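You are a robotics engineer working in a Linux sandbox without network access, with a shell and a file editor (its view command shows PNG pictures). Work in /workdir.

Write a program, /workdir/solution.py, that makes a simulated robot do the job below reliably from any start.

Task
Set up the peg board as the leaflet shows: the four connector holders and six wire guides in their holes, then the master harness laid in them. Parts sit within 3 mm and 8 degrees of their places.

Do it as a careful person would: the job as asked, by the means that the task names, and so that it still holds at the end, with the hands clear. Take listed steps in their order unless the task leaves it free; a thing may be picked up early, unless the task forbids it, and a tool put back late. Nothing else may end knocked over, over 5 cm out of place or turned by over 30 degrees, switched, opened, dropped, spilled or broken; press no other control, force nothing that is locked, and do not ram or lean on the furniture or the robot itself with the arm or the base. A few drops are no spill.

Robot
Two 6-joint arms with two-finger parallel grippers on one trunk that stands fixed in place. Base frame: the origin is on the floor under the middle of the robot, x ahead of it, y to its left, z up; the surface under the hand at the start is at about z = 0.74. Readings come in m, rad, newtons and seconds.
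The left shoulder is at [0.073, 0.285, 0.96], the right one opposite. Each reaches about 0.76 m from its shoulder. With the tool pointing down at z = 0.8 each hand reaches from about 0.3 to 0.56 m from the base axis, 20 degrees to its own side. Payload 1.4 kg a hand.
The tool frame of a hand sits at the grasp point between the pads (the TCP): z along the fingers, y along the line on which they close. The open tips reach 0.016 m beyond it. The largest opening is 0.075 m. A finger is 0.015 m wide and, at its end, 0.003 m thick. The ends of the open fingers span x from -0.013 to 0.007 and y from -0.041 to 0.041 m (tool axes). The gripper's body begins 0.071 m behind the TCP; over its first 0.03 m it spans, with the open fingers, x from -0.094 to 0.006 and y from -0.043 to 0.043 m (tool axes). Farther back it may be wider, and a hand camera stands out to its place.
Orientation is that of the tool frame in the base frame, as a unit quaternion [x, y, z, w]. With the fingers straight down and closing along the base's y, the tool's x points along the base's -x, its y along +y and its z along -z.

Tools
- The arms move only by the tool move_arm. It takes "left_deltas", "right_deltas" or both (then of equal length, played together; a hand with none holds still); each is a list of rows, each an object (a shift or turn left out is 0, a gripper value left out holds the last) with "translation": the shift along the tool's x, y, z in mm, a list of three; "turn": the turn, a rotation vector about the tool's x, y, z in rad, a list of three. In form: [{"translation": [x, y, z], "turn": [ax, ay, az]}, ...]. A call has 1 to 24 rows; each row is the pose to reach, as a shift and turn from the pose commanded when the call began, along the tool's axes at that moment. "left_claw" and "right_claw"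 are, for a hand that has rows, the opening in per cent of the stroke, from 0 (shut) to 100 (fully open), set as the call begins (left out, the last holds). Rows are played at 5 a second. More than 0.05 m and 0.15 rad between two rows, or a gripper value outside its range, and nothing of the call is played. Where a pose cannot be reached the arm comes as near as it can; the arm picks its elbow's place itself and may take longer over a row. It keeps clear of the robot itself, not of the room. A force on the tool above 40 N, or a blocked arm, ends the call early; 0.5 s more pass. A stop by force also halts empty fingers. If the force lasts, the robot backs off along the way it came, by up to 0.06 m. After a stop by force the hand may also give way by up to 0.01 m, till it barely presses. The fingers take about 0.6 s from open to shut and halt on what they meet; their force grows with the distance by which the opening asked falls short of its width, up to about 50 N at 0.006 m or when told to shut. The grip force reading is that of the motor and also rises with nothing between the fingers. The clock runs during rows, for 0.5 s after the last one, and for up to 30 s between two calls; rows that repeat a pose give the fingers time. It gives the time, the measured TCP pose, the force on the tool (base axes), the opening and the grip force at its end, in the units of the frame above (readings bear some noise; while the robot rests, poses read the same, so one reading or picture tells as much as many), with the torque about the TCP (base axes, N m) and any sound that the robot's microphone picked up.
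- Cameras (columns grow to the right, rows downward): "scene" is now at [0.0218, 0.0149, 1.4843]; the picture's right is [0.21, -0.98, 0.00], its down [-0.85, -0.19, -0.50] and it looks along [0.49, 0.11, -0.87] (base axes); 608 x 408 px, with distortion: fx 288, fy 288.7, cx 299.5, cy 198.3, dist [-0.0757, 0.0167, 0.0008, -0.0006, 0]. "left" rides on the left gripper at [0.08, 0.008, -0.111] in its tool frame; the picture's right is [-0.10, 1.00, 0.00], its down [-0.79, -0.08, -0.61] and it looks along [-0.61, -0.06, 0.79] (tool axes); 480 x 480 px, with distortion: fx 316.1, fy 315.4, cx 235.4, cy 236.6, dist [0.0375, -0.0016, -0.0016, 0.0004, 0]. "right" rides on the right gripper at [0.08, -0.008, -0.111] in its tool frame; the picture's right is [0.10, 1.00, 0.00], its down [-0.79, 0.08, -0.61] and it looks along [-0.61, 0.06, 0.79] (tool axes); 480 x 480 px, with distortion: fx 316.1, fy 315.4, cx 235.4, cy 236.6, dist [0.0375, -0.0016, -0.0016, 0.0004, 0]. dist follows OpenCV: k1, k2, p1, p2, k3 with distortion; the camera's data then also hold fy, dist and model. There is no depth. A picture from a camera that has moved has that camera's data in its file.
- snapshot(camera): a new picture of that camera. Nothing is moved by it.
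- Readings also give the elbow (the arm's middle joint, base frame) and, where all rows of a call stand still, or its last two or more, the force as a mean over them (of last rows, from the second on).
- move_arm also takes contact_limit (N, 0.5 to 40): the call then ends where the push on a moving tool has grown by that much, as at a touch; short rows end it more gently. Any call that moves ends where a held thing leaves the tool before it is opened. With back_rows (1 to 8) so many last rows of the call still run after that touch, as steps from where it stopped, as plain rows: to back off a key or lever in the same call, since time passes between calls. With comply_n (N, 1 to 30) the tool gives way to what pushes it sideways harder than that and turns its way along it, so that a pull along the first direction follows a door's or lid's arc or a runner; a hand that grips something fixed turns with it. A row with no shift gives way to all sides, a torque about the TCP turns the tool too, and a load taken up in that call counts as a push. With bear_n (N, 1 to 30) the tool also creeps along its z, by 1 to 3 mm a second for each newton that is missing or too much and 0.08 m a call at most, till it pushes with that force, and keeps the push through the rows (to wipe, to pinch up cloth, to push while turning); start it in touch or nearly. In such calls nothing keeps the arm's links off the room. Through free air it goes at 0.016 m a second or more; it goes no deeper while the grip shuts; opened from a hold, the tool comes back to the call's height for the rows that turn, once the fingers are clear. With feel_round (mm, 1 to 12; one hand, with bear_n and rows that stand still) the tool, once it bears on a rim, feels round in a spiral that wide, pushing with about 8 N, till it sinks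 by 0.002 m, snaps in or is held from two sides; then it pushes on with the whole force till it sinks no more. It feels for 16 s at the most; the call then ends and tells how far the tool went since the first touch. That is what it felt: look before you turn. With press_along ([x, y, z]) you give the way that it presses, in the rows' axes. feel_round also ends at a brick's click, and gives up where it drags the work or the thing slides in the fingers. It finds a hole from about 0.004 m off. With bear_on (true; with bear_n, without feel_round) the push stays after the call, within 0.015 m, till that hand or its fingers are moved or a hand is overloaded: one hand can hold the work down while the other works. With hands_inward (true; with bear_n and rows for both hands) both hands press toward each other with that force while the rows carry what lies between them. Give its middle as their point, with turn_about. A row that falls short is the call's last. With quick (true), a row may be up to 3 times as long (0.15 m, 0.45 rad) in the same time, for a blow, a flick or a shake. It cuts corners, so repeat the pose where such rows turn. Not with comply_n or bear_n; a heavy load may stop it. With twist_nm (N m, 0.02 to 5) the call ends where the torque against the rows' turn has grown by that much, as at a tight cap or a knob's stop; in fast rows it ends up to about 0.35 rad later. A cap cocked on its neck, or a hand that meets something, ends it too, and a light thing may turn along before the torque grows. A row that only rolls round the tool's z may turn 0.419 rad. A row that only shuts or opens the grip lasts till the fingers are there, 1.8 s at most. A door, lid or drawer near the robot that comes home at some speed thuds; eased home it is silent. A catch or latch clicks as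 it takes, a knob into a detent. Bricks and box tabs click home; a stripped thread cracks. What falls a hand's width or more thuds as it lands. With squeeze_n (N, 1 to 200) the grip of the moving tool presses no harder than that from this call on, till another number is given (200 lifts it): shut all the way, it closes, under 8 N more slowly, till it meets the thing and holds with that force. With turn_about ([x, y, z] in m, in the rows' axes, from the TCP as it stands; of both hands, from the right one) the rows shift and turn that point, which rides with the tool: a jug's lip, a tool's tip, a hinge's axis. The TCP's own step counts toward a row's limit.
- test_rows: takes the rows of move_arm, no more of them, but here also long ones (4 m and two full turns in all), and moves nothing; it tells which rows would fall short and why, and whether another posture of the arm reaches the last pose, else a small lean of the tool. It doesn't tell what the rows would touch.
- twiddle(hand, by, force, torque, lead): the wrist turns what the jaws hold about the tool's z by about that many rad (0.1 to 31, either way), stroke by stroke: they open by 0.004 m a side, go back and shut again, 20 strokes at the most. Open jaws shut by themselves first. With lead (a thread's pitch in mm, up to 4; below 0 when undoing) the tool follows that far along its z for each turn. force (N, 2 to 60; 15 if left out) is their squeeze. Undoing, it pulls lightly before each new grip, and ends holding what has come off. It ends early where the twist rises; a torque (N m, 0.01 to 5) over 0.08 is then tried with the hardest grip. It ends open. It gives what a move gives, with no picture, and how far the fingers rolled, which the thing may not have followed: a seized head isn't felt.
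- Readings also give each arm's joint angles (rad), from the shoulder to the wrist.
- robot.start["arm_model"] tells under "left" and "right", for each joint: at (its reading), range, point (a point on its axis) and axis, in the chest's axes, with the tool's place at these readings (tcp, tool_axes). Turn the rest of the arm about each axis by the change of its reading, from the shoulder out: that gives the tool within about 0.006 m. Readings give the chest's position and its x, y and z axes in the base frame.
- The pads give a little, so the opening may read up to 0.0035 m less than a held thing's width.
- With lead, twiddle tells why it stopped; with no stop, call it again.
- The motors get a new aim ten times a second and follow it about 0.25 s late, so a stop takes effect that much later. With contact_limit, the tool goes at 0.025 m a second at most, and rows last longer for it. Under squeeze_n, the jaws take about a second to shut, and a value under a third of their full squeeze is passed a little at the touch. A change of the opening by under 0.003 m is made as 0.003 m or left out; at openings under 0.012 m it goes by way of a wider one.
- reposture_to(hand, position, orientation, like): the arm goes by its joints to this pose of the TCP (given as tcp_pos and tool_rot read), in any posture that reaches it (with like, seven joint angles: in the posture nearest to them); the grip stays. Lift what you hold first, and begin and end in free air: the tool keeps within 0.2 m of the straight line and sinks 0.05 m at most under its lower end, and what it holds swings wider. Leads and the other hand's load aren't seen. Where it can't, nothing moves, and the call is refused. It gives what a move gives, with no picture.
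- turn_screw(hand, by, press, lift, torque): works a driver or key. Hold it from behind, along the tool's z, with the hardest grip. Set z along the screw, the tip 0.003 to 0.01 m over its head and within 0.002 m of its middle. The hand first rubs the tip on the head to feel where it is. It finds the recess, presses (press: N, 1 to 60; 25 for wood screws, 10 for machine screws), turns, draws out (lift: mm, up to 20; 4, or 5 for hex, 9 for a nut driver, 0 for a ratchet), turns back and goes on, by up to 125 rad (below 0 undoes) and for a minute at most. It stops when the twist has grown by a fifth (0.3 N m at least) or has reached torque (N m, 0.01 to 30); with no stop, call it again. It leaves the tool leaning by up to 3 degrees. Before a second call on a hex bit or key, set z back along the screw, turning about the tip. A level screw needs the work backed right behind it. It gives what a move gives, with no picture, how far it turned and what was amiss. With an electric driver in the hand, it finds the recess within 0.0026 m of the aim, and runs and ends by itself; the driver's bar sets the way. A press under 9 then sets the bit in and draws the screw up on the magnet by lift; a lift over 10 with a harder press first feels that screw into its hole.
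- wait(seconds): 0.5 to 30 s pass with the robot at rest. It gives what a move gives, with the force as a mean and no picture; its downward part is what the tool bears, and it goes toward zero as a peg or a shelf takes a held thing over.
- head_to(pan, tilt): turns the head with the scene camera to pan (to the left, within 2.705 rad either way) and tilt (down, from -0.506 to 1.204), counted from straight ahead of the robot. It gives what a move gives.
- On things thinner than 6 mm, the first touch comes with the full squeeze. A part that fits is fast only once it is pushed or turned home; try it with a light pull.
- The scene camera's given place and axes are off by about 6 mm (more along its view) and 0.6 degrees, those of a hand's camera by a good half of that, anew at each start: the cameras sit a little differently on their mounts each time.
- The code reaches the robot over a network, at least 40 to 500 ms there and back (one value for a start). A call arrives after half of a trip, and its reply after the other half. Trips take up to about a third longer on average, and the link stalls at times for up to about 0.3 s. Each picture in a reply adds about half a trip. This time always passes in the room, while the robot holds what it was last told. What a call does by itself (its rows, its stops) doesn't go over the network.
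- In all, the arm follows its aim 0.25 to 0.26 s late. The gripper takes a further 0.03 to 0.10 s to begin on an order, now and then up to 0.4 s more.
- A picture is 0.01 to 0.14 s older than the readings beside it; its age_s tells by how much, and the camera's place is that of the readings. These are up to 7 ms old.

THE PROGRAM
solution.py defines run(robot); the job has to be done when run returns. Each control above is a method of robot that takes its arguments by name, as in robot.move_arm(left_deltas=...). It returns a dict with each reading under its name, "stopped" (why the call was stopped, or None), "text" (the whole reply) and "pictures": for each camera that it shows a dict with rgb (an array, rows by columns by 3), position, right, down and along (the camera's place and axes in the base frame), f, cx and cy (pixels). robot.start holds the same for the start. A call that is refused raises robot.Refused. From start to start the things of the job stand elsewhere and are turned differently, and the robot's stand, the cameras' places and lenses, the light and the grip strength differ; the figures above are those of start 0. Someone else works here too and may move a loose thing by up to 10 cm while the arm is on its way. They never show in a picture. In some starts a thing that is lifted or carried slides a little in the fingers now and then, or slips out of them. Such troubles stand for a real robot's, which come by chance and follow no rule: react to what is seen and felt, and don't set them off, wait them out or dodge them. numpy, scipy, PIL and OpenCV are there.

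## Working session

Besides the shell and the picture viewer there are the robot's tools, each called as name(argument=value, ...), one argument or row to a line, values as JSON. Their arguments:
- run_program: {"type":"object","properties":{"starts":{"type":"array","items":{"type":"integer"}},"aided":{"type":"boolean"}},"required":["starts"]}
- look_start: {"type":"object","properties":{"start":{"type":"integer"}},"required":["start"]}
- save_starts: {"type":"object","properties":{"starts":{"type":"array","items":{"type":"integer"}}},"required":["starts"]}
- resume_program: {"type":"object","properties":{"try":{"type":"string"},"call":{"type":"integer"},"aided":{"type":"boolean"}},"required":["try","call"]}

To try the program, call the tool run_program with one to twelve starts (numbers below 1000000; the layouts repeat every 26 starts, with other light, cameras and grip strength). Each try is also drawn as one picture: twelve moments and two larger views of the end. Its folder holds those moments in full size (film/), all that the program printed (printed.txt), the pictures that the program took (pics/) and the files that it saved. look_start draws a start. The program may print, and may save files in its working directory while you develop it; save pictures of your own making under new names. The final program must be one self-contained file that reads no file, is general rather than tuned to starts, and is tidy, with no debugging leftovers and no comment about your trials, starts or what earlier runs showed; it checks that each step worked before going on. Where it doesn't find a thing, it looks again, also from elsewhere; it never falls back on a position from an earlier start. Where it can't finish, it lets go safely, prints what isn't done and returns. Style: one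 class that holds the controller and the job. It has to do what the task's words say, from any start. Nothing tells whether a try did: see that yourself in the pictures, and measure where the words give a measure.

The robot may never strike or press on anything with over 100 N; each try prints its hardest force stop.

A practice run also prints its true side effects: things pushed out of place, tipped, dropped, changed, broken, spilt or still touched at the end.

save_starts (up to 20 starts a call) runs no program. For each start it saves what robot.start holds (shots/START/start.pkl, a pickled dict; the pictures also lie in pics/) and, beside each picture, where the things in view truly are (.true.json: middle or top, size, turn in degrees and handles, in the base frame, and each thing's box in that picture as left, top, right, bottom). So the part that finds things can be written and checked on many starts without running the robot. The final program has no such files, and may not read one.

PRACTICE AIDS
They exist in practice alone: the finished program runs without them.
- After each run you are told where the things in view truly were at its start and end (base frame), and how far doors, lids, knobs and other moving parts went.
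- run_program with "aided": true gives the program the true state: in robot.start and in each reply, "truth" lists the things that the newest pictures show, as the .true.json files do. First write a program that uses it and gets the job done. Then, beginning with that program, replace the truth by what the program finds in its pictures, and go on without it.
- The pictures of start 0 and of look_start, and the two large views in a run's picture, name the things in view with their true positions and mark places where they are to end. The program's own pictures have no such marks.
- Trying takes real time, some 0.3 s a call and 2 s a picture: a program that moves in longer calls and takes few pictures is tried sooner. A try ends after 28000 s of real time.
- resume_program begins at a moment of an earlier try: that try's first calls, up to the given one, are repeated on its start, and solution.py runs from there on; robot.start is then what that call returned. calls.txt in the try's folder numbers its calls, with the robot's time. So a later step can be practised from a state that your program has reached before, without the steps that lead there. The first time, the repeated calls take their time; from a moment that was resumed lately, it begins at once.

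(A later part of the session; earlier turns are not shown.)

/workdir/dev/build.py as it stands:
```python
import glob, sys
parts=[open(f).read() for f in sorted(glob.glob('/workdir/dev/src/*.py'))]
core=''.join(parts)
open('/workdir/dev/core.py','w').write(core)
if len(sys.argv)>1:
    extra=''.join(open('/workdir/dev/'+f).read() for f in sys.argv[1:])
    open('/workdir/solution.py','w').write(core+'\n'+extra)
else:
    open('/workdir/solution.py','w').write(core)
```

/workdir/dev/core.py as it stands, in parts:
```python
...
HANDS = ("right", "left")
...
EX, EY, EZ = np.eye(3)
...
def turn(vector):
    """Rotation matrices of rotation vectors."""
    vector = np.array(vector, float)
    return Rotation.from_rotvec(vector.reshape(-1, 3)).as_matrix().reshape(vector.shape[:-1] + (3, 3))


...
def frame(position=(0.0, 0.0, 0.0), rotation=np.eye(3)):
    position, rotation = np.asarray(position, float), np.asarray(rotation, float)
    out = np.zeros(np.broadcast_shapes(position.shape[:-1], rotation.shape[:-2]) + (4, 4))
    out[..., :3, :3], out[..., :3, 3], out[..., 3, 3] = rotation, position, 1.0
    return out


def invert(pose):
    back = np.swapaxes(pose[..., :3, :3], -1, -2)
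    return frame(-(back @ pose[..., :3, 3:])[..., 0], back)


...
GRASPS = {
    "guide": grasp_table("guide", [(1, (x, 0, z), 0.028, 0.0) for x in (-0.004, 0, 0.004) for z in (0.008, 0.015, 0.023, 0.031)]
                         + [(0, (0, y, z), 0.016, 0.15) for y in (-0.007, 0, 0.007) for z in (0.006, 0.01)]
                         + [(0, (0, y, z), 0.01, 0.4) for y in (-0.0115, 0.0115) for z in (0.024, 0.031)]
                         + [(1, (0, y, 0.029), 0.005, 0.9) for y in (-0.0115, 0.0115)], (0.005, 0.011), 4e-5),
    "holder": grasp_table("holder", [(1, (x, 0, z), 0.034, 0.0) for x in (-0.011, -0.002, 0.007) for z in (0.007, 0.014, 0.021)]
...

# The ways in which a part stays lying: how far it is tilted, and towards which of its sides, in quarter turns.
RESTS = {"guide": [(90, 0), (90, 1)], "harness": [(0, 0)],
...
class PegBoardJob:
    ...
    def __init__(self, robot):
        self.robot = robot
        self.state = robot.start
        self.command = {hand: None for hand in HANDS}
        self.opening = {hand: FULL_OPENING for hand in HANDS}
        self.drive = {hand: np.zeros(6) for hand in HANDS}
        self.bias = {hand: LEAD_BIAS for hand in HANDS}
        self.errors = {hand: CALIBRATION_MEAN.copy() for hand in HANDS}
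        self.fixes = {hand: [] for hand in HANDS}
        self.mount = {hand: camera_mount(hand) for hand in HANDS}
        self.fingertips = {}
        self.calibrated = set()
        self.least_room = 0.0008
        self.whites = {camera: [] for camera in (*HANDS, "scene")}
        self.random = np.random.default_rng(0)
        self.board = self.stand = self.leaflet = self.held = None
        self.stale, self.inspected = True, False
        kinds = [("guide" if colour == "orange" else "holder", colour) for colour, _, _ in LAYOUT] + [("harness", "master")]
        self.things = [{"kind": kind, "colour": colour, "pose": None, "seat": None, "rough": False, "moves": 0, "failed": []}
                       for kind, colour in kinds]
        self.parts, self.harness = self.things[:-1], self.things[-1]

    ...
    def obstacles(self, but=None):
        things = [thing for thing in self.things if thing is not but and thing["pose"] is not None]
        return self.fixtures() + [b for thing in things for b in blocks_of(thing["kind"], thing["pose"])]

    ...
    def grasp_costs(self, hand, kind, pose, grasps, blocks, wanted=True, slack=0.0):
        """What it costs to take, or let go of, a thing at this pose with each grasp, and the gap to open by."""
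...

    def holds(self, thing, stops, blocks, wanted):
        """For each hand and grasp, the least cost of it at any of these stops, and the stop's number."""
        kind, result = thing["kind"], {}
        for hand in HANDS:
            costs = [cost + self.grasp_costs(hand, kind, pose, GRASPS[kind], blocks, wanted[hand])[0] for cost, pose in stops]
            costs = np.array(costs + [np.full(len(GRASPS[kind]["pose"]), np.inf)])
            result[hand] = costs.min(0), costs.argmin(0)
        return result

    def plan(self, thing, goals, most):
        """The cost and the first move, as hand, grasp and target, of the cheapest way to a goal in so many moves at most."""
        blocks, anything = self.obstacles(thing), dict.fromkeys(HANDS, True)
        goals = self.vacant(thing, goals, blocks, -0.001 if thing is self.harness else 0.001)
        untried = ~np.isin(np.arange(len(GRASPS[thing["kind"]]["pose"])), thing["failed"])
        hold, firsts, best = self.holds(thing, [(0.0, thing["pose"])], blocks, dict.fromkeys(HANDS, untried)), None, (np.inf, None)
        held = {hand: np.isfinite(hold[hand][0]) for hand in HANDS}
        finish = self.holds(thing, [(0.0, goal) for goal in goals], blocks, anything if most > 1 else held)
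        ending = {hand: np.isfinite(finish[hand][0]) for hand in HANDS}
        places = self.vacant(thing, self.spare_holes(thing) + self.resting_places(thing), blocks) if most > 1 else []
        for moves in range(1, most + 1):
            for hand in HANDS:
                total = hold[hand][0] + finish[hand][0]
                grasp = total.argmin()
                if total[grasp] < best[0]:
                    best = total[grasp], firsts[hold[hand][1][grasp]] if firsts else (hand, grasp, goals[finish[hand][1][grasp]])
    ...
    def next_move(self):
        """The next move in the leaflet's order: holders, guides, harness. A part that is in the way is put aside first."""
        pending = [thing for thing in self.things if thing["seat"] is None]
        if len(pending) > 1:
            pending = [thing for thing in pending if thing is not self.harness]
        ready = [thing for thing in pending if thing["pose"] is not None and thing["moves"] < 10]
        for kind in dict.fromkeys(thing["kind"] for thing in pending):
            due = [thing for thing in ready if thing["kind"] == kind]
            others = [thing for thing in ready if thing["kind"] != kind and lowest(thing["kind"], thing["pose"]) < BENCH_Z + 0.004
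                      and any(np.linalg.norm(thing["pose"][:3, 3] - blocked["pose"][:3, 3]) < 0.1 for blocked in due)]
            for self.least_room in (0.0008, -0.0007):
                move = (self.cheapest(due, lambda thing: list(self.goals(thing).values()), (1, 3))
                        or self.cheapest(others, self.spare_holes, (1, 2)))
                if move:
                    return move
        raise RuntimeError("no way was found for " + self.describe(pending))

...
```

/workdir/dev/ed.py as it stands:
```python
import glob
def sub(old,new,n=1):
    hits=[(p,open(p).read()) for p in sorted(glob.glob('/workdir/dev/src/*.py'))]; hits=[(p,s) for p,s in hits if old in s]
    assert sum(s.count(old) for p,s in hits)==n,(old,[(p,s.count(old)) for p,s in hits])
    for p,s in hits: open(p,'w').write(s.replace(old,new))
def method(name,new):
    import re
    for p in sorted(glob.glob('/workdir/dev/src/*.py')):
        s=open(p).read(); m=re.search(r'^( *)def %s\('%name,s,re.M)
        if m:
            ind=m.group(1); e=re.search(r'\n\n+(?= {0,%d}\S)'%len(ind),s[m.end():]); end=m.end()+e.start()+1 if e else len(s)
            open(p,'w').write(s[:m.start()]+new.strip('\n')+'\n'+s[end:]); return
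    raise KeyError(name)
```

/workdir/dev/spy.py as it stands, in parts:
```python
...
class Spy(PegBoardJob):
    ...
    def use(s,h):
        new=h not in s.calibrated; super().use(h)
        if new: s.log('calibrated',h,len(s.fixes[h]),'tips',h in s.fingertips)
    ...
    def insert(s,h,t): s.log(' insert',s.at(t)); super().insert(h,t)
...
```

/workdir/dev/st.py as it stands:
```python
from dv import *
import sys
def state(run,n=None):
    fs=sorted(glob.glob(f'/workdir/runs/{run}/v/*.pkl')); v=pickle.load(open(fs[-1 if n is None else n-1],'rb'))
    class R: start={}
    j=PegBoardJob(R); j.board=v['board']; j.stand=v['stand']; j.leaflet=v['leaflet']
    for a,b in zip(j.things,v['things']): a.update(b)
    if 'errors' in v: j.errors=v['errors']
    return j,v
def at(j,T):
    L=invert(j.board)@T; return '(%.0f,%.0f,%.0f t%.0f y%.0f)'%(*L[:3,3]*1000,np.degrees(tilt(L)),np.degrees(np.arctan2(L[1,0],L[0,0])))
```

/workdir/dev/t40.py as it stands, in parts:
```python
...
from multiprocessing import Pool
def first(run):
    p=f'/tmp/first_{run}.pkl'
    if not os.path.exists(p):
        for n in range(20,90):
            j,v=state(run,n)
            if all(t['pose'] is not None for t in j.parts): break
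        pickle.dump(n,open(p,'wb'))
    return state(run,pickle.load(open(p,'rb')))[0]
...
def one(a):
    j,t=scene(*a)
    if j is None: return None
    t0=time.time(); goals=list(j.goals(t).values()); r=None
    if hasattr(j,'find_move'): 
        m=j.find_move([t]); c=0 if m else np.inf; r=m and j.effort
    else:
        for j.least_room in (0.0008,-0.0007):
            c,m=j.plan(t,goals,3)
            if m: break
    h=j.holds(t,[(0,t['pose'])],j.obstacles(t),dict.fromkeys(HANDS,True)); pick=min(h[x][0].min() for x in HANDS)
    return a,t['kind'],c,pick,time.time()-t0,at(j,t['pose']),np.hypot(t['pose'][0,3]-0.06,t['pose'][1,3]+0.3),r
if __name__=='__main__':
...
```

```bash
cd /workdir/dev; export OMP_NUM_THREADS=1 OPENBLAS_NUM_THREADS=1; cat > /tmp/e4.py <<'EOF'
import sys; sys.path.insert(0,'/workdir/dev')
from ed import *
sub('''# The ways in which a part stays lying''','''# Where the arm cannot set its fingers square to a part's faces, it sets them askew by one of these turns.
SKEWS = np.array([[0.0, 0.0, 0.0]] + [[size * np.cos(way), 0.0, size * np.sin(way)]
                                      for size in (0.2, 0.36, 0.52) for way in np.arange(8) * np.pi / 4])

# The planner's efforts, one after the other: the least room for the fingers, and how many of the skews it may use.
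EFFORTS = [(0.0008, 1), (0.0008, 17), (-0.0007, 25)]


def skewed(grasps, skew):
    """These grasps with the fingers set askew; a part turns into line with them as they shut."""
    pivot, size = frame(0.008 * EZ), np.linalg.norm(skew)
    return {"pose": grasps["pose"] @ pivot @ frame(rotation=turn(skew)) @ invert(pivot),
            "width": grasps["width"] + 0.022 * size, "cost": grasps["cost"] + size * (6 + 10 * grasps["cost"])}


# The ways in which a part stays lying''')
sub('self.least_room = 0.0008','self.least_room, self.skew_count = EFFORTS[0]')
sub('''    def holds(self''','''    def pick_costs(self, hand, thing, grasps, wanted=True, slack=0.0):
        """The costs and the gaps, for each skew and each of these grasps, of taking a thing where it is."""
        blocks, skews = self.obstacles(thing), SKEWS[:1 if thing is self.harness else self.skew_count]
        return np.stack([self.grasp_costs(hand, thing["kind"], thing["pose"], skewed(grasps, skew), blocks, wanted, slack)
                         for skew in skews], 1)

    def holds(self''')
sub('''        hold, firsts, best = self.holds(thing, [(0.0, thing["pose"])], blocks, dict.fromkeys(HANDS, untried)), None, (np.inf, None)
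        held = {hand: np.isfinite(hold[hand][0]) for hand in HANDS}
''','''        hold = {hand: (self.pick_costs(hand, thing, GRASPS[thing["kind"]], untried)[0].min(0), None) for hand in HANDS}
        held, firsts, best = {hand: np.isfinite(hold[hand][0]) for hand in HANDS}, None, (np.inf, None)
        if not any(grasps.any() for grasps in held.values()):
            return best
''')
sub('''            for self.least_room in (0.0008, -0.0007):
''','''            for effort in EFFORTS:
                self.least_room, self.skew_count = effort
''')
EOF
python3 /tmp/e4.py; python3 build.py spy.py; python3 - <<'EOF'
s=open('/workdir/dev/t40.py').read()
a=s.index("    if hasattr(j,'find_move')"); b=s.index("    return a,t['kind']")
s=s[:a]+'''    for r,(j.least_room,j.skew_count) in enumerate(EFFORTS):
        if PICK:
            c=pick=min(j.pick_costs(h,t,GRASPS[t['kind']])[0].min() for h in HANDS); m=np.isfinite(c)
        else: c,m=j.plan(t,goals,3); pick=min(j.pick_costs(h,t,GRASPS[t['kind']])[0].min() for h in HANDS)
        if m: break
'''+s[b:]
s=s.replace("def first(run)","PICK=len(sys.argv)>2\ndef first(run)")
open('/workdir/dev/t40.py','w').write(s)
EOF
time python3 t40.py 500 pick
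```

```text
full 0 holder 197 noplan 0 nopick 0 t 0.1 max 0.6 [171, 24, 2, 0]
full 0 guide 302 noplan 6 nopick 6 t 0.1 max 1.6 [261, 26, 15, 0]
[(31, 'g', '(252,-282,-13 t90 y-90)', 0.64, '-'), (83, 'g', '(255,-259,-13 t90 y-108)', 0.64, '-'), (131, 'g', '(-150,-82,-13 t90 y101)', 0.19, '-'), (248, 'g', '(-142,-32,-13 t90 y-128)', 0.22, '-'), (357, 'g', '(277,-353,-13 t90 y75)', 0.65, '-'), (499, 'g', '(272,-354,-13 t90 y82)', 0.68, '-')]
full 1 holder 197 noplan 0 nopick 0 t 0.1 max 0.9 [170, 25, 2, 0]
full 1 guide 302 noplan 6 nopick 6 t 0.1 max 2.0 [259, 28, 15, 0]
[(31, 'g', '(252,-282,-13 t90 y-90)', 0.64, '-'), (83, 'g', '(255,-259,-13 t90 y-108)', 0.64, '-'), (131, 'g', '(-150,-82,-13 t90 y101)', 0.19, '-'), (248, 'g', '(-142,-32,-13 t90 y-128)', 0.22, '-'), (357, 'g', '(277,-353,-13 t90 y75)', 0.65, '-'), (499, 'g', '(272,-354,-13 t90 y82)', 0.68, '-')]
real	0m49.246s
user	1m23.680s
sys	0m1.420s
```

```bash
cd /workdir/dev; ls; wc -l src/*; cat src/00_head* src/25_grasps*
```

```text
__pycache__
bench.py
build.py
cal.py
cal2.py
cal3.py
cal4.py
core.py
ds.py
dv.py
ed.py
exp1.py
exp2.py
exp3.py
exp4.py
exp5.py
exp6.py
exp7.py
fr.py
fr2.py
fr3.py
k0.py
kin.py
lint.py
plot.py
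rec.py
rp.py
sm.sh
spy.py
src
src_old1
src_old2
src_old3
st.py
t1.py
t10.py
t11.py
t12.py
t13.py
t2.py
t20.py
t21.py
t22.py
t23.py
t24.py
t25.py
t26.py
t27.py
t28.py
t3.py
t30.py
t31.py
t32.py
t33.py
t34.py
t35.py
t36.py
t37.py
t38.py
t39.py
t4.py
t40.py
t5.py
t6.py
t7.py
t8.py
t9.py
tp.py
util.py
   240 src/00_head.py
   194 src/10_shapes.py
   207 src/20_vision.py
    80 src/25_grasps.py
    28 src/30_class.py
   186 src/31_arm.py
   226 src/32_board.py
   267 src/33_scene.py
   117 src/34_plan.py
   172 src/35_handle.py
   134 src/36_job.py
  1851 total
"""Sets up the harness peg board: four connector holders, six wire guides, then the master harness.

All places are kept in a world frame that is tied to the board. The board's holes serve as a
calibration target for the arms, parts are found by fitting their shapes to the hand cameras'
pictures, and a grasp planner turns lying parts upright, by way of a spare hole where needed.
"""
import itertools

import cv2
import numpy as np
from scipy.spatial import ConvexHull, cKDTree
from scipy.spatial.transform import Rotation

cv2.setNumThreads(1)

HANDS = ("right", "left")
SIDE = {"right": 1.0, "left": -1.0}
EX, EY, EZ = np.eye(3)
DOWN = np.diag([-1.0, 1.0, -1.0])

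# The arm: joint ranges, the TCP as seen from the wrist's centre, and the posture out of the way.
JOINT_LOW = np.array([-1.9, -1.535, 0.035, -1.535, 0.035, -2.059])
JOINT_HIGH = np.array([1.9, 2.059, 3.054, 1.535, 3.106, 2.059])
WRIST_TO_TCP = np.array([0.044, 0.0, 0.1663])
PARKED = np.array([-1.15, -0.05, 1.7, 1.3, np.pi / 2, 0.0])
FRICTION_LEAD = np.array([0.005, 0.0065, 0.0015, 0.0085, 0.0105, 0.01])
LOAD_LEAD = np.array([0.0, 0.0018, 0.0023, 0.011, 0.007, 0.0])
LEAD_BIAS = np.array([0.0, -0.002, -0.002, 0.0, 0.0, 0.0])
JOINT_STEP = np.array([0.0007, 0.0006, 0.0006, 0.001, 0.001, 0.002])
JOINT_WEIGHT = np.array([1.5, 1.5, 1.5, 1.0, 1.0, 0.6])
FULL_OPENING = 0.075
OPEN_FINGERTIPS = np.array([[0.0063, -0.039, 0.0144], [0.0063, 0.039, 0.0144]])

# Spread of the arm's unknown errors: joint zeros, camera mount, arm base, sag, play, gear ratio.
CALIBRATION_SPREAD = np.r_[0.01, 0.015, 0.015, 0.04, 0.04, 0.04, [0.015] * 3, [0.004] * 3,
                           [0.015] * 3, [0.012] * 3, 1e-6, 0.0012, 0.0008, 0.006, 0.004, 0.002,
                           0.002, 0.001, 0.0007, 0.0007, 0.0007, 0.0007, [0.004] * 6]
CALIBRATION_MEAN = np.r_[np.zeros(18), 0.0, 0.001, 0.0, 0.01, 0.001, 0.001,
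                         -0.0036, -0.001, -0.0002, -0.0008, -0.001, -0.001, np.zeros(6)]

# The gaps between an open finger and the thing, the wider one preferred; the height from which travel is free.
FINGER_GAPS = (0.007, 0.004)
FREE_HEIGHT = 0.822

# Where a peg is tried, one place after the other: offsets from its hole along and across the fingers' pads.
SEARCH_PATTERN = 0.001 * np.array([[0, 0], [1.8, 0], [-1.8, 0], [0, 1.5], [0, -1.5], [3.4, 0], [-3.4, 0]])

# The board: its holes are named by column letter and row number, as printed on it.
BENCH_Z = 0.739
BOARD_Z = 0.76
PITCH = 0.05
HOLE_NAMES = [c + r for r in "12345" for c in "ABCDEFG"]
HOLE_GRID = np.array([[(r - 2) * PITCH, (3 - c) * PITCH, 0.0] for r in range(5) for c in range(7)])


def unit(v):
    v = np.asarray(v, float)
    return v / np.maximum(np.linalg.norm(v, axis=-1, keepdims=True), 1e-12)


def turn(vector):
    """Rotation matrices of rotation vectors."""
    vector = np.array(vector, float)
    return Rotation.from_rotvec(vector.reshape(-1, 3)).as_matrix().reshape(vector.shape[:-1] + (3, 3))


def turn_vector(matrix):
    matrix = np.array(matrix, float)
    return Rotation.from_matrix(matrix.reshape(-1, 3, 3)).as_rotvec().reshape(matrix.shape[:-2] + (3,))


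def about(axis, angle):
    """Rotation matrices about the coordinate axis with this index."""
    angle = np.asarray(angle, float)
    i, j = (axis + 1) % 3, (axis + 2) % 3
    out = np.zeros(angle.shape + (3, 3))
    out[..., axis, axis] = 1.0
    out[..., i, i] = out[..., j, j] = np.cos(angle)
    out[..., j, i] = np.sin(angle)
    out[..., i, j] = -out[..., j, i]
    return out


def frame(position=(0.0, 0.0, 0.0), rotation=np.eye(3)):
    position, rotation = np.asarray(position, float), np.asarray(rotation, float)
    out = np.zeros(np.broadcast_shapes(position.shape[:-1], rotation.shape[:-2]) + (4, 4))
    out[..., :3, :3], out[..., :3, 3], out[..., 3, 3] = rotation, position, 1.0
    return out


def invert(pose):
    back = np.swapaxes(pose[..., :3, :3], -1, -2)
    return frame(-(back @ pose[..., :3, 3:])[..., 0], back)


def nudge(step):
    """The pose of a step given as rotation vector and shift."""
    step = np.asarray(step, float)
    return frame(step[..., 3:], turn(step[..., :3]))


def step_between(a, b):
    """The step, in the axes of pose a, that leads to pose b."""
    delta = invert(a) @ b
    return np.concatenate([turn_vector(delta[..., :3, :3]), delta[..., :3, 3]], -1)


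def carry(pose, points):
    """Points given in the frame of a pose (or of each of several), in the outer frame."""
    return np.asarray(points) @ np.swapaxes(pose[..., :3, :3], -1, -2) + pose[..., None, :3, 3]


def shifted(pose, shift):
    return frame(shift) @ pose


def level_fit(model, seen):
    """The level pose that carries the model's points nearest to the seen ones."""
    a, b = (model - model.mean(0)) * [1, 1, 0], seen - seen.mean(0)
    rotation = about(2, np.arctan2(np.cross(a, b)[:, 2].sum(), (a * b).sum()))
    return frame(seen.mean(0) - rotation @ model.mean(0), rotation)


def arm_chain(hand, q):
    """Tool pose, and a point on and the direction of each joint's axis, at joint angles q."""
    q, side = np.asarray(q, float), SIDE[hand]
    plane = about(2, side * q[..., 0])
    upper = plane @ about(1, q[..., 1])
    fore = upper @ about(1, q[..., 2] - np.pi / 2)
    wrist = fore @ about(1, q[..., 3] - np.pi / 2)
    tool = wrist @ about(0, side * (np.pi / 2 - q[..., 4])) @ about(2, -side * q[..., 5]) @ DOWN
    root = np.array([0.06, -0.3 * side, 0.96]) + 0.0 * plane[..., 0]
    shoulder = root + 0.02 * plane[..., 0]
    elbow = shoulder + 0.264 * upper[..., 2]
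    knuckle = elbow + fore @ [0.245, 0.0, 0.06]
    centre = knuckle - 0.074 * wrist[..., 2]
    points = np.stack([root, shoulder, elbow, knuckle, centre, centre], -2)
    across = plane[..., 1]
    axes = np.stack([side * plane[..., 2], across, across, across, -side * wrist[..., 0], side * tool[..., 2]], -2)
    return frame(centre + tool @ WRIST_TO_TCP, tool), points, axes


def arm_jacobian(hand, q):
    tool, points, axes = arm_chain(hand, q)
    return np.vstack([np.cross(axes, tool[:3, 3] - points).T, axes.T])


def arm_joints(hand, tool):
    """Joint angles, elbow up, for tool poses; beyond the reach the elbow's angle leaves its range."""
    side, rotation = SIDE[hand], tool[..., :3, :3]
    centre = tool[..., :3, 3] - rotation @ WRIST_TO_TCP - [0.06, -0.3 * side, 0.96]
    heading = np.arctan2(centre[..., 1], centre[..., 0])
    local = about(2, -heading) @ rotation
    sway = np.arcsin(np.clip(-local[..., 1, 2], -1, 1))
    pitch = np.arctan2(-local[..., 0, 2], -local[..., 2, 2])
    rest = about(0, sway) @ about(1, -pitch) @ local @ DOWN
    roll = -np.arctan2(rest[..., 1, 0], rest[..., 0, 0])
    out = np.hypot(centre[..., 0], centre[..., 1]) - 0.02 + 0.074 * np.sin(pitch)
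    up = centre[..., 2] + 0.074 * np.cos(pitch)
    upper, fore = 0.264, np.hypot(0.245, 0.06)
    cosine = (out ** 2 + up ** 2 - upper ** 2 - fore ** 2) / (2 * upper * fore)
    bend = np.arccos(np.clip(cosine, -1, 1))
    q1 = np.arctan2(out, up) - np.arctan2(fore * np.sin(bend), upper + fore * np.cos(bend))
    q2 = bend + np.arctan2(0.06, 0.245)
    q3 = (pitch - q1 - q2) % (2 * np.pi) - np.pi
    return np.stack([side * heading, q1, np.where(cosine > 1, -1.0, q2), q3, np.pi / 2 + side * sway, side * roll], -1)


def joint_room(q):
    """How far postures are from the joints' limits and from a stretched elbow, in rad."""
    room = np.minimum(q - JOINT_LOW, JOINT_HIGH - q).min(-1)
    return np.minimum(room, (q[..., 2] - 0.4) / 2)


def joint_loads(tool, points, axes):
    """The torque that the arm's weight puts on each joint."""
    p = np.moveaxis(points, -2, 0)
    masses = [(1, 1.4, (p[1] + p[2]) / 2), (2, 1.0, (p[2] + p[3]) / 2), (3, 0.45, (p[3] + p[4]) / 2),
              (4, 0.4, p[4]), (5, 0.7, carry(tool, [[-0.035, 0.0, -0.09]])[..., 0, :])]
    loads = np.zeros(points.shape[:-1])
    for link, mass, centre in masses:
        lever = centre[..., None, :] - points
        torque = 9.81 * mass * (lever[..., 0] * axes[..., 1] - lever[..., 1] * axes[..., 0])
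        loads += torque * (np.arange(6) <= link)
    return loads


def camera_mount(hand):
    side = SIDE[hand]
    along = unit([-0.6091, 0.0597 * side, 0.7909])
    right = unit([0.0975 * side, 0.9952, 0.0])
    down = unit(np.cross(along, right))
    return frame([0.0804, -0.008 * side, -0.111], np.array([np.cross(down, along), down, along]).T)


def calibrated_tool(hand, q, drive, errors):
    """Where the tool truly is at joint readings q, with the joints driven in directions drive."""
    zero, base, sag, play, ratio = (errors[..., i:i + 6] for i in (0, 12, 18, 24, 30))
    true_q = q + zero + sag * joint_loads(*arm_chain(hand, q)) + play * drive + ratio * (q - [0, 0.4, 1.6, 0.9, 1.57, 0])
    pivot = frame([0.4, -0.1 * SIDE[hand], BOARD_Z])
    return pivot @ nudge(base) @ invert(pivot) @ arm_chain(hand, true_q)[0]


def calibrated_mount(hand, errors):
    return camera_mount(hand) @ nudge(errors[..., 6:12])


def project(lens, points):
    """Pixels of points that are given in the camera's frame."""
    depth = np.maximum(points[..., 2], 0.01)
    x, y = points[..., 0] / depth, points[..., 1] / depth
    k1, k2, p1, p2 = lens["dist"][:4]
    r2 = np.minimum(x * x + y * y, 3.0)
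    gain = 1 + k1 * r2 + k2 * r2 * r2
    return np.stack([lens["f"] * (x * gain + 2 * p1 * x * y + p2 * (r2 + 2 * x * x)) + lens["cx"],
                     lens["fy"] * (y * gain + p1 * (r2 + 2 * y * y) + 2 * p2 * x * y) + lens["cy"]], -1)


def pixels_of(view, points):
    return project(view, carry(invert(view["pose"]), points))


def sight_lines(lens, pixels):
    """Directions, in the camera's frame, in which these pixels look."""
    matrix = np.array([[lens["f"], 0, lens["cx"]], [0, lens["fy"], lens["cy"]], [0, 0, 1.0]])
    flat = cv2.undistortPoints(np.array(pixels, float).reshape(-1, 1, 2), matrix, np.array(lens["dist"], float))
    return np.c_[flat.reshape(-1, 2), np.ones(len(flat))]


def points_at_height(view, pixels, height):
    lines = sight_lines(view, pixels) @ view["pose"][:3, :3].T
    origin = view["pose"][:3, 3]
    return origin + lines * ((height - origin[2]) / np.minimum(lines[:, 2], -1e-3))[:, None]


def sample(image, pixels):
    """Values of a picture at fractional pixels; pixels has the shape (rows, columns, 2)."""
    return cv2.remap(image, np.ascontiguousarray(pixels, np.float32), None, cv2.INTER_LINEAR,
                     borderMode=cv2.BORDER_REPLICATE)



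def grasp_table(kind, sites, depths, least):
    """All grasps at these sites: tool poses in the thing's frame, widths, and costs for weak holds.

    A site gives the axis on which the fingers close, a place between the pads, the width there and a cost.
    """
    pad = box(np.arange(-0.026, FINGER_FRONT, 0.002), (0.0,), np.arange(FINGER[0, 0] - 0.001, -0.02, -0.002))
    pad = pad[pad[:, 0] > np.interp(-pad[:, 2], -FINGER[:, 0], FINGER[:, 1])]
    flip, lean, depth = box((0.0, np.pi), np.radians(np.arange(0, 360, 7.5)), depths).T
    table = []
    for axis, place, width, cost in sites:
        poses = frame(place, about(2, (axis - 1) * np.pi / 2 + flip) @ DOWN @ about(1, lean)) @ frame((depth - FINGER[0, 0])[:, None] * EZ)
        inner, outer = (np.array([inside(SHAPES[kind], carry(poses, pad + side * (width / 2 + reach) * EY)).sum(1) for side in (1, -1)])
                        for reach in (-0.0004, 0.0004))
        area = 4e-6 * inner.min(0)
        good = (area >= least) & (outer.max(0) == 0)
        table.append((poses[good], np.full(good.sum(), width), cost + np.maximum(1.15 - area[good] / (3.5 * least), 0) ** 2))
    return dict(zip(("pose", "width", "cost"), (np.concatenate(column) for column in zip(*table))))


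GRASPS = {
    "guide": grasp_table("guide", [(1, (x, 0, z), 0.028, 0.0) for x in (-0.004, 0, 0.004) for z in (0.008, 0.015, 0.023, 0.031)]
                         + [(0, (0, y, z), 0.016, 0.15) for y in (-0.007, 0, 0.007) for z in (0.006, 0.01)]
                         + [(0, (0, y, z), 0.01, 0.4) for y in (-0.0115, 0.0115) for z in (0.024, 0.031)]
                         + [(1, (0, y, 0.029), 0.005, 0.9) for y in (-0.0115, 0.0115)], (0.005, 0.011), 4e-5),
    "holder": grasp_table("holder", [(1, (x, 0, z), 0.034, 0.0) for x in (-0.011, -0.002, 0.007) for z in (0.007, 0.014, 0.021)]
                          + [(0, (-0.002, y, z), 0.036, 0.15) for y in (-0.01, 0, 0.01) for z in (0.006, 0.01)]
                          + [(0, (-0.002, y, 0.02), 0.036, 0.3) for y in (-0.013, 0.013)]
                          + [(1, (0.003, y, 0.021), 0.004, 0.9) for y in (-0.015, 0.015)] + [(0, (-0.018, 0, 0.021), 0.004, 0.9)], (0.005, 0.011), 4e-5),
    "harness": grasp_table("harness", [(1, (x, 0, CABLE_HEIGHT), 2 * CABLE_RADIUS, 9 * abs(x - 0.017)) for x in (-0.076, -0.023, 0.02, 0.027, 0.076)],
                           (0.0015, 0.003, 0.0045), 1.6e-5)}

# Where the arm cannot set its fingers square to a part's faces, it sets them askew by one of these turns.
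SKEWS = np.array([[0.0, 0.0, 0.0]] + [[size * np.cos(way), 0.0, size * np.sin(way)]
                                      for size in (0.2, 0.36, 0.52) for way in np.arange(8) * np.pi / 4])

# The planner's efforts, one after the other: the least room for the fingers, and how many of the skews it may use.
EFFORTS = [(0.0008, 1), (0.0008, 17), (-0.0007, 25)]


def skewed(grasps, skew):
    """These grasps with the fingers set askew; a part turns into line with them as they shut."""
    pivot, size = frame(0.008 * EZ), np.linalg.norm(skew)
    return {"pose": grasps["pose"] @ pivot @ frame(rotation=turn(skew)) @ invert(pivot),
            "width": grasps["width"] + 0.022 * size, "cost": grasps["cost"] + size * (6 + 10 * grasps["cost"])}


# The ways in which a part stays lying: how far it is tilted, and towards which of its sides, in quarter turns.
RESTS = {"guide": [(90, 0), (90, 1)], "harness": [(0, 0)],
         "holder": [(48.5, 0), (46.4, 1), (40, 2), (46.4, 3), (90, 0), (90, 1), (90, 2), (90, 3)]}


def lowest(kind, pose):
    return carry(pose, SHAPES[kind]["corners"])[..., 2].min(-1)


def middle(kind, pose):
    return carry(pose, [SHAPES[kind]["middle"]])[0]


def tilt(pose):
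    return np.arccos(np.clip(pose[..., 2, 2], -1, 1))


def levelled(kind, pose):
    """This pose turned upright about the thing's middle."""
    rotation = about(2, np.arctan2(pose[1, 0] - pose[0, 1], pose[0, 0] + pose[1, 1]))
    return frame(middle(kind, pose), rotation) @ frame(-SHAPES[kind]["middle"])


def likenesses(kind, pose):
    """The poses in which a thing looks the same as in this one."""
    return [pose, pose @ frame(rotation=about(2, np.pi))] if kind == "guide" else [pose]


def way_out(tools):
    """The direction nearest to straight up in which the open fingers slide off what is between them."""
    closing = tools[..., :3, 1]
    return unit(EZ - closing[..., 2:] * closing)
```

```bash
cd /workdir/dev; cat src/34_plan* src/35_handle*
```

```text
    # ---------------------------------------------------------------- planning

    def seat_pose(self, seat):
        _, hole, quarter = LAYOUT[seat]
        return self.board @ frame(HOLE_GRID[HOLE_NAMES.index(hole)], about(2, quarter * np.pi / 2))

    def goals(self, thing):
        """The free poses in which a thing is where the leaflet wants it, by the number of the seat."""
        if thing is self.harness:
            return {len(LAYOUT): self.board @ HARNESS_SEAT}
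        taken = [part["seat"] for part in self.parts]
        return {seat: self.seat_pose(seat) for seat, (colour, _, _) in enumerate(LAYOUT) if colour == thing["colour"] and seat not in taken}

    def spare_holes(self, thing):
        """Poses in holes that the leaflet leaves empty."""
        quarters = range({"guide": 2, "holder": 4, "harness": 0}[thing["kind"]])
        return [self.board @ frame(HOLE_GRID[HOLE_NAMES.index(hole)], about(2, quarter * np.pi / 2))
                for hole in ("G5", "E5", "D1", "B1", "A5") for quarter in quarters]

    def resting_places(self, thing):
        """Poses in which a thing can be laid down to be taken anew: parts on the board, the harness on the bench."""
        kind, poses = thing["kind"], []
        if kind == "harness":
            places, yaws = box((0.0, 0.06), (0.31, 0.36, 0.42), (BENCH,)), 12
        else:
            places, yaws = np.array([[0.075, -0.075, 0.0], [-0.025, -0.125, 0.0], [-0.075, 0.075, 0.0]]), 8
        for place, (tilt, side), yaw in itertools.product(places, RESTS[kind], range(yaws)):
            rotation = about(2, 2 * np.pi * yaw / yaws) @ about(1, np.radians(tilt)) @ about(2, -side * np.pi / 2)
            anchor = rotation @ (PEG_TIP[0] if 0 < tilt < 90 else SHAPES[kind]["middle"])
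            poses.append(self.board @ frame(place - [*anchor[:2], lowest(kind, frame(rotation=rotation))], rotation))
        return poses

    def vacant(self, thing, poses, blocks, gap=0.0035):
        """Those of these poses, and of their likenesses, at which the thing has room beside the other things and above it."""
        points = carry(np.reshape(poses, (-1, 4, 4)), SHAPES[thing["kind"]]["edges"][::3, 0])
        floor = points[..., 2].min(1, keepdims=True) + (0.004 if thing is self.harness else PEG_LENGTH + 0.008)
        points[..., 2] = np.maximum(points[..., 2], floor)
        gaps = np.minimum(clearance(points, 0.0, blocks), clearance(points + 0.02 * EZ, 0.0, blocks))
        return [like for pose, room in zip(poses, gaps) if room > gap for like in likenesses(thing["kind"], pose)]

    def grasp_costs(self, hand, kind, pose, grasps, blocks, wanted=True, slack=0.0):
        """What it costs to take, or let go of, a thing at this pose with each grasp, and the gap to open by."""
        tools, count = pose @ grasps["pose"], len(grasps["pose"])
        costs, gaps, least = np.full(count, np.inf), np.zeros(count), self.least_room - 0.002 * slack
        keep = np.flatnonzero(wanted & (tools[:, 2, 2] < 0.1 * slack - 0.4) & (np.abs(tools[:, 2, 1]) < 0.6 + 0.1 * slack))
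        keep = keep[joint_room(arm_joints(hand, tools[keep])) > -0.1]
        blocks = [b for b in blocks if clearance(pose[None, :3, 3], 0.0, [b], 1.0) < 0.45]
        near = blocks + blocks_of(kind, pose)

        def finger_room(gap, rise):
            centres, radii = gripper_spheres(grasps["width"][keep] + 2 * gap)
            return clearance(carry(shifted(tools[keep], rise * way_out(tools[keep])), centres), radii, near, 0.005)

        keep = keep[finger_room(FINGER_GAPS[-1], 0.0) > least] if len(keep) else keep
        if len(keep):
            low, high = (self.joints_for(hand, shifted(tools[keep], rise * EZ), rounds=1) for rise in (0.0, FREE_HEIGHT - lowest(kind, pose)))
            room = np.minimum(joint_room(low), joint_room(high) + 0.02) + 0.025 * slack
            free = np.min([trunk_gap(hand, low), trunk_gap(hand, high), clearance(*arm_spheres(hand, low), blocks)], 0) > 0.007 - 0.003 * slack
            keep, room = keep[free & (room > 0.05)], room[free & (room > 0.05)]
        if len(keep):
            rooms = np.array([np.min([finger_room(gap, rise) for rise in (0.0, 0.008, 0.02, 0.04)], 0) for gap in FINGER_GAPS])
            tight = np.where(rooms > least, ((0.005 - rooms) / 0.0035) ** 2, np.inf) + [[0.0], [0.35]]
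            lean = np.arccos(-tools[keep, 2, 2].clip(-1, 1))
            costs[keep] = grasps["cost"][keep] + tight.min(0) + np.maximum(1.2 - room / 0.2, 0) ** 2 + 0.6 * lean ** 2
            gaps[keep] = np.array(FINGER_GAPS)[tight.argmin(0)]
        return costs, gaps

    def pick_costs(self, hand, thing, grasps, wanted=True, slack=0.0):
        """The costs and the gaps, for each skew and each of these grasps, of taking a thing where it is."""
        blocks, skews = self.obstacles(thing), SKEWS[:1 if thing is self.harness else self.skew_count]
        return np.stack([self.grasp_costs(hand, thing["kind"], thing["pose"], skewed(grasps, skew), blocks, wanted, slack)
                         for skew in skews], 1)

    def holds(self, thing, stops, blocks, wanted):
        """For each hand and grasp, the least cost of it at any of these stops, and the stop's number."""
        kind, result = thing["kind"], {}
        for hand in HANDS:
            costs = [cost + self.grasp_costs(hand, kind, pose, GRASPS[kind], blocks, wanted[hand])[0] for cost, pose in stops]
            costs = np.array(costs + [np.full(len(GRASPS[kind]["pose"]), np.inf)])
            result[hand] = costs.min(0), costs.argmin(0)
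        return result

    def plan(self, thing, goals, most):
        """The cost and the first move, as hand, grasp and target, of the cheapest way to a goal in so many moves at most."""
        blocks, anything = self.obstacles(thing), dict.fromkeys(HANDS, True)
        goals = self.vacant(thing, goals, blocks, -0.001 if thing is self.harness else 0.001)
        untried = ~np.isin(np.arange(len(GRASPS[thing["kind"]]["pose"])), thing["failed"])
        hold = {hand: (self.pick_costs(hand, thing, GRASPS[thing["kind"]], untried)[0].min(0), None) for hand in HANDS}
        held, firsts, best = {hand: np.isfinite(hold[hand][0]) for hand in HANDS}, None, (np.inf, None)
        if not any(grasps.any() for grasps in held.values()):
            return best
        finish = self.holds(thing, [(0.0, goal) for goal in goals], blocks, anything if most > 1 else held)
        ending = {hand: np.isfinite(finish[hand][0]) for hand in HANDS}
        places = self.vacant(thing, self.spare_holes(thing) + self.resting_places(thing), blocks) if most > 1 else []
        for moves in range(1, most + 1):
            for hand in HANDS:
                total = hold[hand][0] + finish[hand][0]
                grasp = total.argmin()
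                if total[grasp] < best[0]:
                    best = total[grasp], firsts[hold[hand][1][grasp]] if firsts else (hand, grasp, goals[finish[hand][1][grasp]])
            if moves == most or best[0] < 3.5 * moves or not any(grasps.any() for grasps in ending.values()):
                break
            if moves > 1:
                hold = self.holds(thing, stops[:25], blocks, anything)
            held, reached = {hand: hold[hand][0] < hold[hand][0].min() + 3 for hand in HANDS}, []
            for pose in places:
                release = self.holds(thing, [(2.0, pose)], blocks, held)
                cost, hand, grasp = min((total.min(), hand, total.argmin()) for hand in HANDS for total in [hold[hand][0] + release[hand][0]])
                if np.isfinite(cost):
                    reached.append((cost, pose, firsts[hold[hand][1][grasp]] if firsts else (hand, grasp, pose)))
            if not reached:
                break
            reached.sort(key=lambda entry: entry[0])
            stops, firsts = [entry[:2] for entry in reached], [entry[2] for entry in reached]
            hold = self.holds(thing, stops, blocks, ending)
        return best

    # ---------------------------------------------------------------- taking and placing

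    def confirm(self, hand, thing, doubt):
        """Looks whether a thing is where it is thought to be; gives its pose, and that pose as the arm has to take it."""
        view, pose = self.look(hand), thing["pose"]
        lean = 0.002 if tilt(pose) < 0.02 else 0.03
        axes, spin = frame(middle(thing["kind"], pose)), 0.01 if thing is self.harness else 0.04
        pose, share = self.refit(thing, pose, [view], axes, (lean, lean, spin, *doubt))
        if share < 0.4:
            self.note(thing, None)
            raise RuntimeError("the %s %s is not where it was" % (thing["colour"], thing["kind"]))
        return pose, self.tool(hand) @ invert(view["tool"]) @ pose

    def take(self, thing, hand, grasp, target):
        """Picks a thing up with this hand and grasp, to bring it to the target."""
        kind, origin = thing["kind"], thing["pose"]
        grasps = {name: column[[grasp]] for name, column in GRASPS[kind].items()}
        grip, width = grasps["pose"][0], grasps["width"][0]
        gap = self.grasp_costs(hand, kind, origin, grasps, self.obstacles(thing), slack=1.0)[1][0]
        rise = FREE_HEIGHT - lowest(kind, origin)
        thing["moves"] += 1
        thing["failed"].append(grasp)
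        self.use(hand)
        self.opening[hand] = FULL_OPENING
        self.hover(hand, origin @ grip, rise)
        thing["pose"], pose = self.confirm(hand, thing, (0.003, 0.003, 0.001))
        self.set_opening(hand, width + 2 * gap)
        self.glide(hand, shifted(pose @ grip, 0.04 * way_out(pose @ grip)), pace=0.012, learn=True)
        thing["pose"], pose = self.confirm(hand, thing, (0.002, 0.002, 0.001))
        tool = pose @ grip
        self.settle(hand, shifted(tool, 0.025 * way_out(tool)), 0.0015)
        if np.linalg.norm(self.glide(hand, tool, pace=0.005)[3:]) > 0.0015:
            self.glide(hand, tool, pace=0.005)
        in_hand = invert(self.tool(hand)) @ pose
        self.set_opening(hand, 0.0)
        if abs(self.width(hand) + 0.0007 - width) > 0.0025:
            self.set_opening(hand, width + 2 * gap)
            self.note(thing, None)
            raise RuntimeError("the fingers did not get the %s %s" % (thing["colour"], kind))
        error = step_between(np.eye(4), in_hand @ grip) * [0, 1, 0, 1, 0, 1]
        self.held = {"thing": thing, "hand": hand, "in hand": nudge(error) @ invert(grip), "width": width, "tries": 0,
                     "origin": thing["pose"], "target": target, "share": 0.0}
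        thing.update(pose=None, seat=None, failed=[])
        self.withdraw(hand, rise)
        self.check_hold(hand)

    def check_hold(self, hand):
        """Looks how the held thing sits between the fingers; gives its pose in the tool's frame as the arm reckons it."""
        held, thing = self.held, self.held["thing"]
        if self.width(hand) < 0.002:
            self.held = None
            raise RuntimeError("the %s %s has slipped out" % (thing["colour"], thing["kind"]))
        view = self.look(hand)
        tool, scale = view["tool"], 0.3 if thing is self.harness else 1.0
        start = tool @ held["in hand"]
        pose, share = self.refit(thing, start, [view], tool, (0.01, 0.025 * scale, 0.01 * scale, 0.001, 0.0004, 0.001), (5, 3, 2, 2))
        if share < max(0.75, held["share"] - 0.05):
            fall = way_out(tool) * -1.0
            fits = [self.refit(thing, shifted(tool @ frame(rotation=about(1, pitch)) @ held["in hand"], drop * fall), [view], tool,
                               (0.03, 0.2, 0.03, 0.006, 0.0007, 0.006), (12, 9, 7, 5, 3, 2, 2))
                    for drop, pitch in box((0.0, 0.006, 0.012), scale * np.array([0.0, -0.3, 0.3]))]
            gains = [fit[1] - share - 0.5 * np.linalg.norm(step_between(start, fit[0])[:3]) for fit in fits]
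            if max(gains) > 0.07:
                pose, share = fits[np.argmax(gains)]
        held.update({"in hand": invert(tool) @ pose, "share": share})
        return invert(self.tool(hand)) @ pose

    def choose_place(self, hand):
        """The best place for the held thing as it sits in the fingers now, and the gap to open by there."""
        held, thing, kind = self.held, self.held["thing"], self.held["thing"]["kind"]
        blocks, best = self.obstacles(), (np.inf, None, None)
        grasps = {"pose": invert(held["in hand"])[None], "width": np.array([self.width(hand) + 0.0007]), "cost": np.zeros(1)}
        choices = [likenesses(kind, held["target"]), self.vacant(thing, list(self.goals(thing).values()), blocks, 0.001)] if held["tries"] <= 3 else []
        choices += [self.vacant(thing, self.spare_holes(thing), blocks), likenesses(kind, held["origin"]),
                    self.vacant(thing, self.resting_places(thing), blocks)]
        for slack, poses in itertools.product((1.0, 2.5), choices):
            for pose in poses:
                costs, gaps = self.grasp_costs(hand, kind, pose, grasps, blocks, slack=slack)
                best = min(best, (costs[0], pose, gaps[0]), key=lambda entry: entry[0])
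            if best[1] is not None and (held["tries"] <= 5 or self.random.random() < 0.5):
                break
        if best[1] is None:
            raise RuntimeError("there is no place for the %s %s" % (thing["colour"], kind))
        return best[1:]

    def put(self):
        """Brings the held thing to its place, lets go of it and looks how it sits."""
        hand, thing, kind = self.held["hand"], self.held["thing"], self.held["thing"]["kind"]
        self.held["tries"] += 1
        target = None
        for _ in range(3):
            place, gap = self.choose_place(hand)
            if target is not None and np.allclose(place, target):
                break
            target, rise = place, FREE_HEIGHT - lowest(kind, place)
            self.hover(hand, target @ invert(self.held["in hand"]), rise)
            self.check_hold(hand)
        in_hole = tilt(target) < 0.01 and abs(target[2, 3] - BOARD_Z) < 0.003 and thing is not self.harness
        if in_hole:
            self.insert(hand, target)
        else:
            self.lay(hand, target)
        self.relax(hand)
        self.set_opening(hand, self.width(hand) + 0.0007 + 2 * gap)
        self.held, thing["pose"], self.inspected = None, target, False
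        self.withdraw(hand, rise)
        self.set_opening(hand, FULL_OPENING)
        if in_hole:
            self.note(thing, self.confirm(hand, thing, (0.001, 0.001, 0.0015))[0])
        else:
            thing["rough"] = True

    def approach(self, hand, target, height):
        """Brings the held thing to this height over its target and looks how it is held there."""
        before = self.held["in hand"]
        self.glide(hand, shifted(target, height * EZ) @ invert(before), pace=0.012, learn=True)
        grip = self.check_hold(hand)
        if np.linalg.norm(step_between(before, self.held["in hand"]) * np.repeat([0.04, 1.0], 3)) > 0.005:
            raise RuntimeError("the %s has slid in the fingers" % self.held["thing"]["kind"])
        return grip

    def lay(self, hand, target):
        """Lowers the held thing until it rests at the target."""
        lengthwise = target[:3, 0] * (self.held["thing"] is self.harness)
        for offset in (0.0, 0.0025, -0.0025):
            grip, aim = self.approach(hand, target, 0.034), shifted(target, offset * lengthwise)
            for height in (0.031, 0.017):
                self.settle(hand, shifted(aim, height * EZ) @ invert(grip), 0.0015, lever=0.15)
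            self.glide(hand, shifted(aim, -0.003 * EZ) @ invert(grip), pace=0.004)
            if (self.tool(hand) @ grip)[2, 3] < target[2, 3] + 0.003:
                return
        raise RuntimeError("the %s does not go down into its place" % self.held["thing"]["kind"])

    def insert(self, hand, target):
        """Puts the held part's peg into the hole at the target; where it misses, it tries close beside."""
        for offset in SEARCH_PATTERN:
            grip = self.approach(hand, target, PEG_LENGTH + 0.011)
            across = unit(self.tool(hand)[:3, 1] * [1, 1, 0])
            aim, tip = shifted(target, offset @ [np.cross(across, EZ), across]), carry(grip, PEG_TIP)
            self.glide(hand, shifted(aim, (PEG_LENGTH + 0.005) * EZ) @ invert(grip), learn=True)
            self.land(hand, tip, aim[:3, 3] - 0.0005 * EZ)
            for push in (-0.005, 0.005, 0.015, 0.028):
                self.glide(hand, shifted(aim, -push * EZ) @ invert(grip), pace=0.005)
                depth = target[2, 3] - carry(self.tool(hand), tip)[0, 2]
                if depth < (0.002 if push < 0.01 else 0.006) or depth > PEG_LENGTH - 0.001:
                    break
            if depth > 0.008:
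                return
            self.relax(hand)
            self.glide(hand, shifted(self.tool(hand), 0.009 * EZ))
        raise RuntimeError("the peg does not go into its hole")

    def land(self, hand, tip, mouth):
        """Lowers a point of the tool through mouth by the shoulder alone, after lining it up with two other joints.

        The joints' friction spoils any fine motion of all joints at once, but holds those still that are not to move.
        """
        for tries_left in range(6, -1, -1):
            q, point = self.joints(hand), carry(self.tool(hand), tip)[0]
            _, pivots, axes = arm_chain(hand, q)
            slopes = np.cross(axes, point - pivots)
            fall = slopes[1] / slopes[1, 2]
            miss, level = (mouth - point - fall * (mouth - point)[2])[:2], (slopes - np.outer(slopes[:, 2], fall))[:, :2]
            if np.abs(miss).max() < 0.0005 or not tries_left:
                break
            pair = max(([3, 4], [2, 4], [3, 0], [2, 0]), key=lambda joints: min(np.linalg.svd(level[joints])[1][-1], 0.1))
            change = np.linalg.solve(level[pair].T, miss)
            q[pair] += np.clip(change, -0.03, 0.03) * (np.abs(change) * np.linalg.norm(level[pair], axis=1) > 0.0004)
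            self.follow(hand, [q], learn=True)
        drop = (mouth[2] - 0.004 - point[2]) / slopes[1, 2]
        self.follow(hand, q + np.outer([0.35, 0.7, 1.0], np.eye(6)[1] * drop))
```

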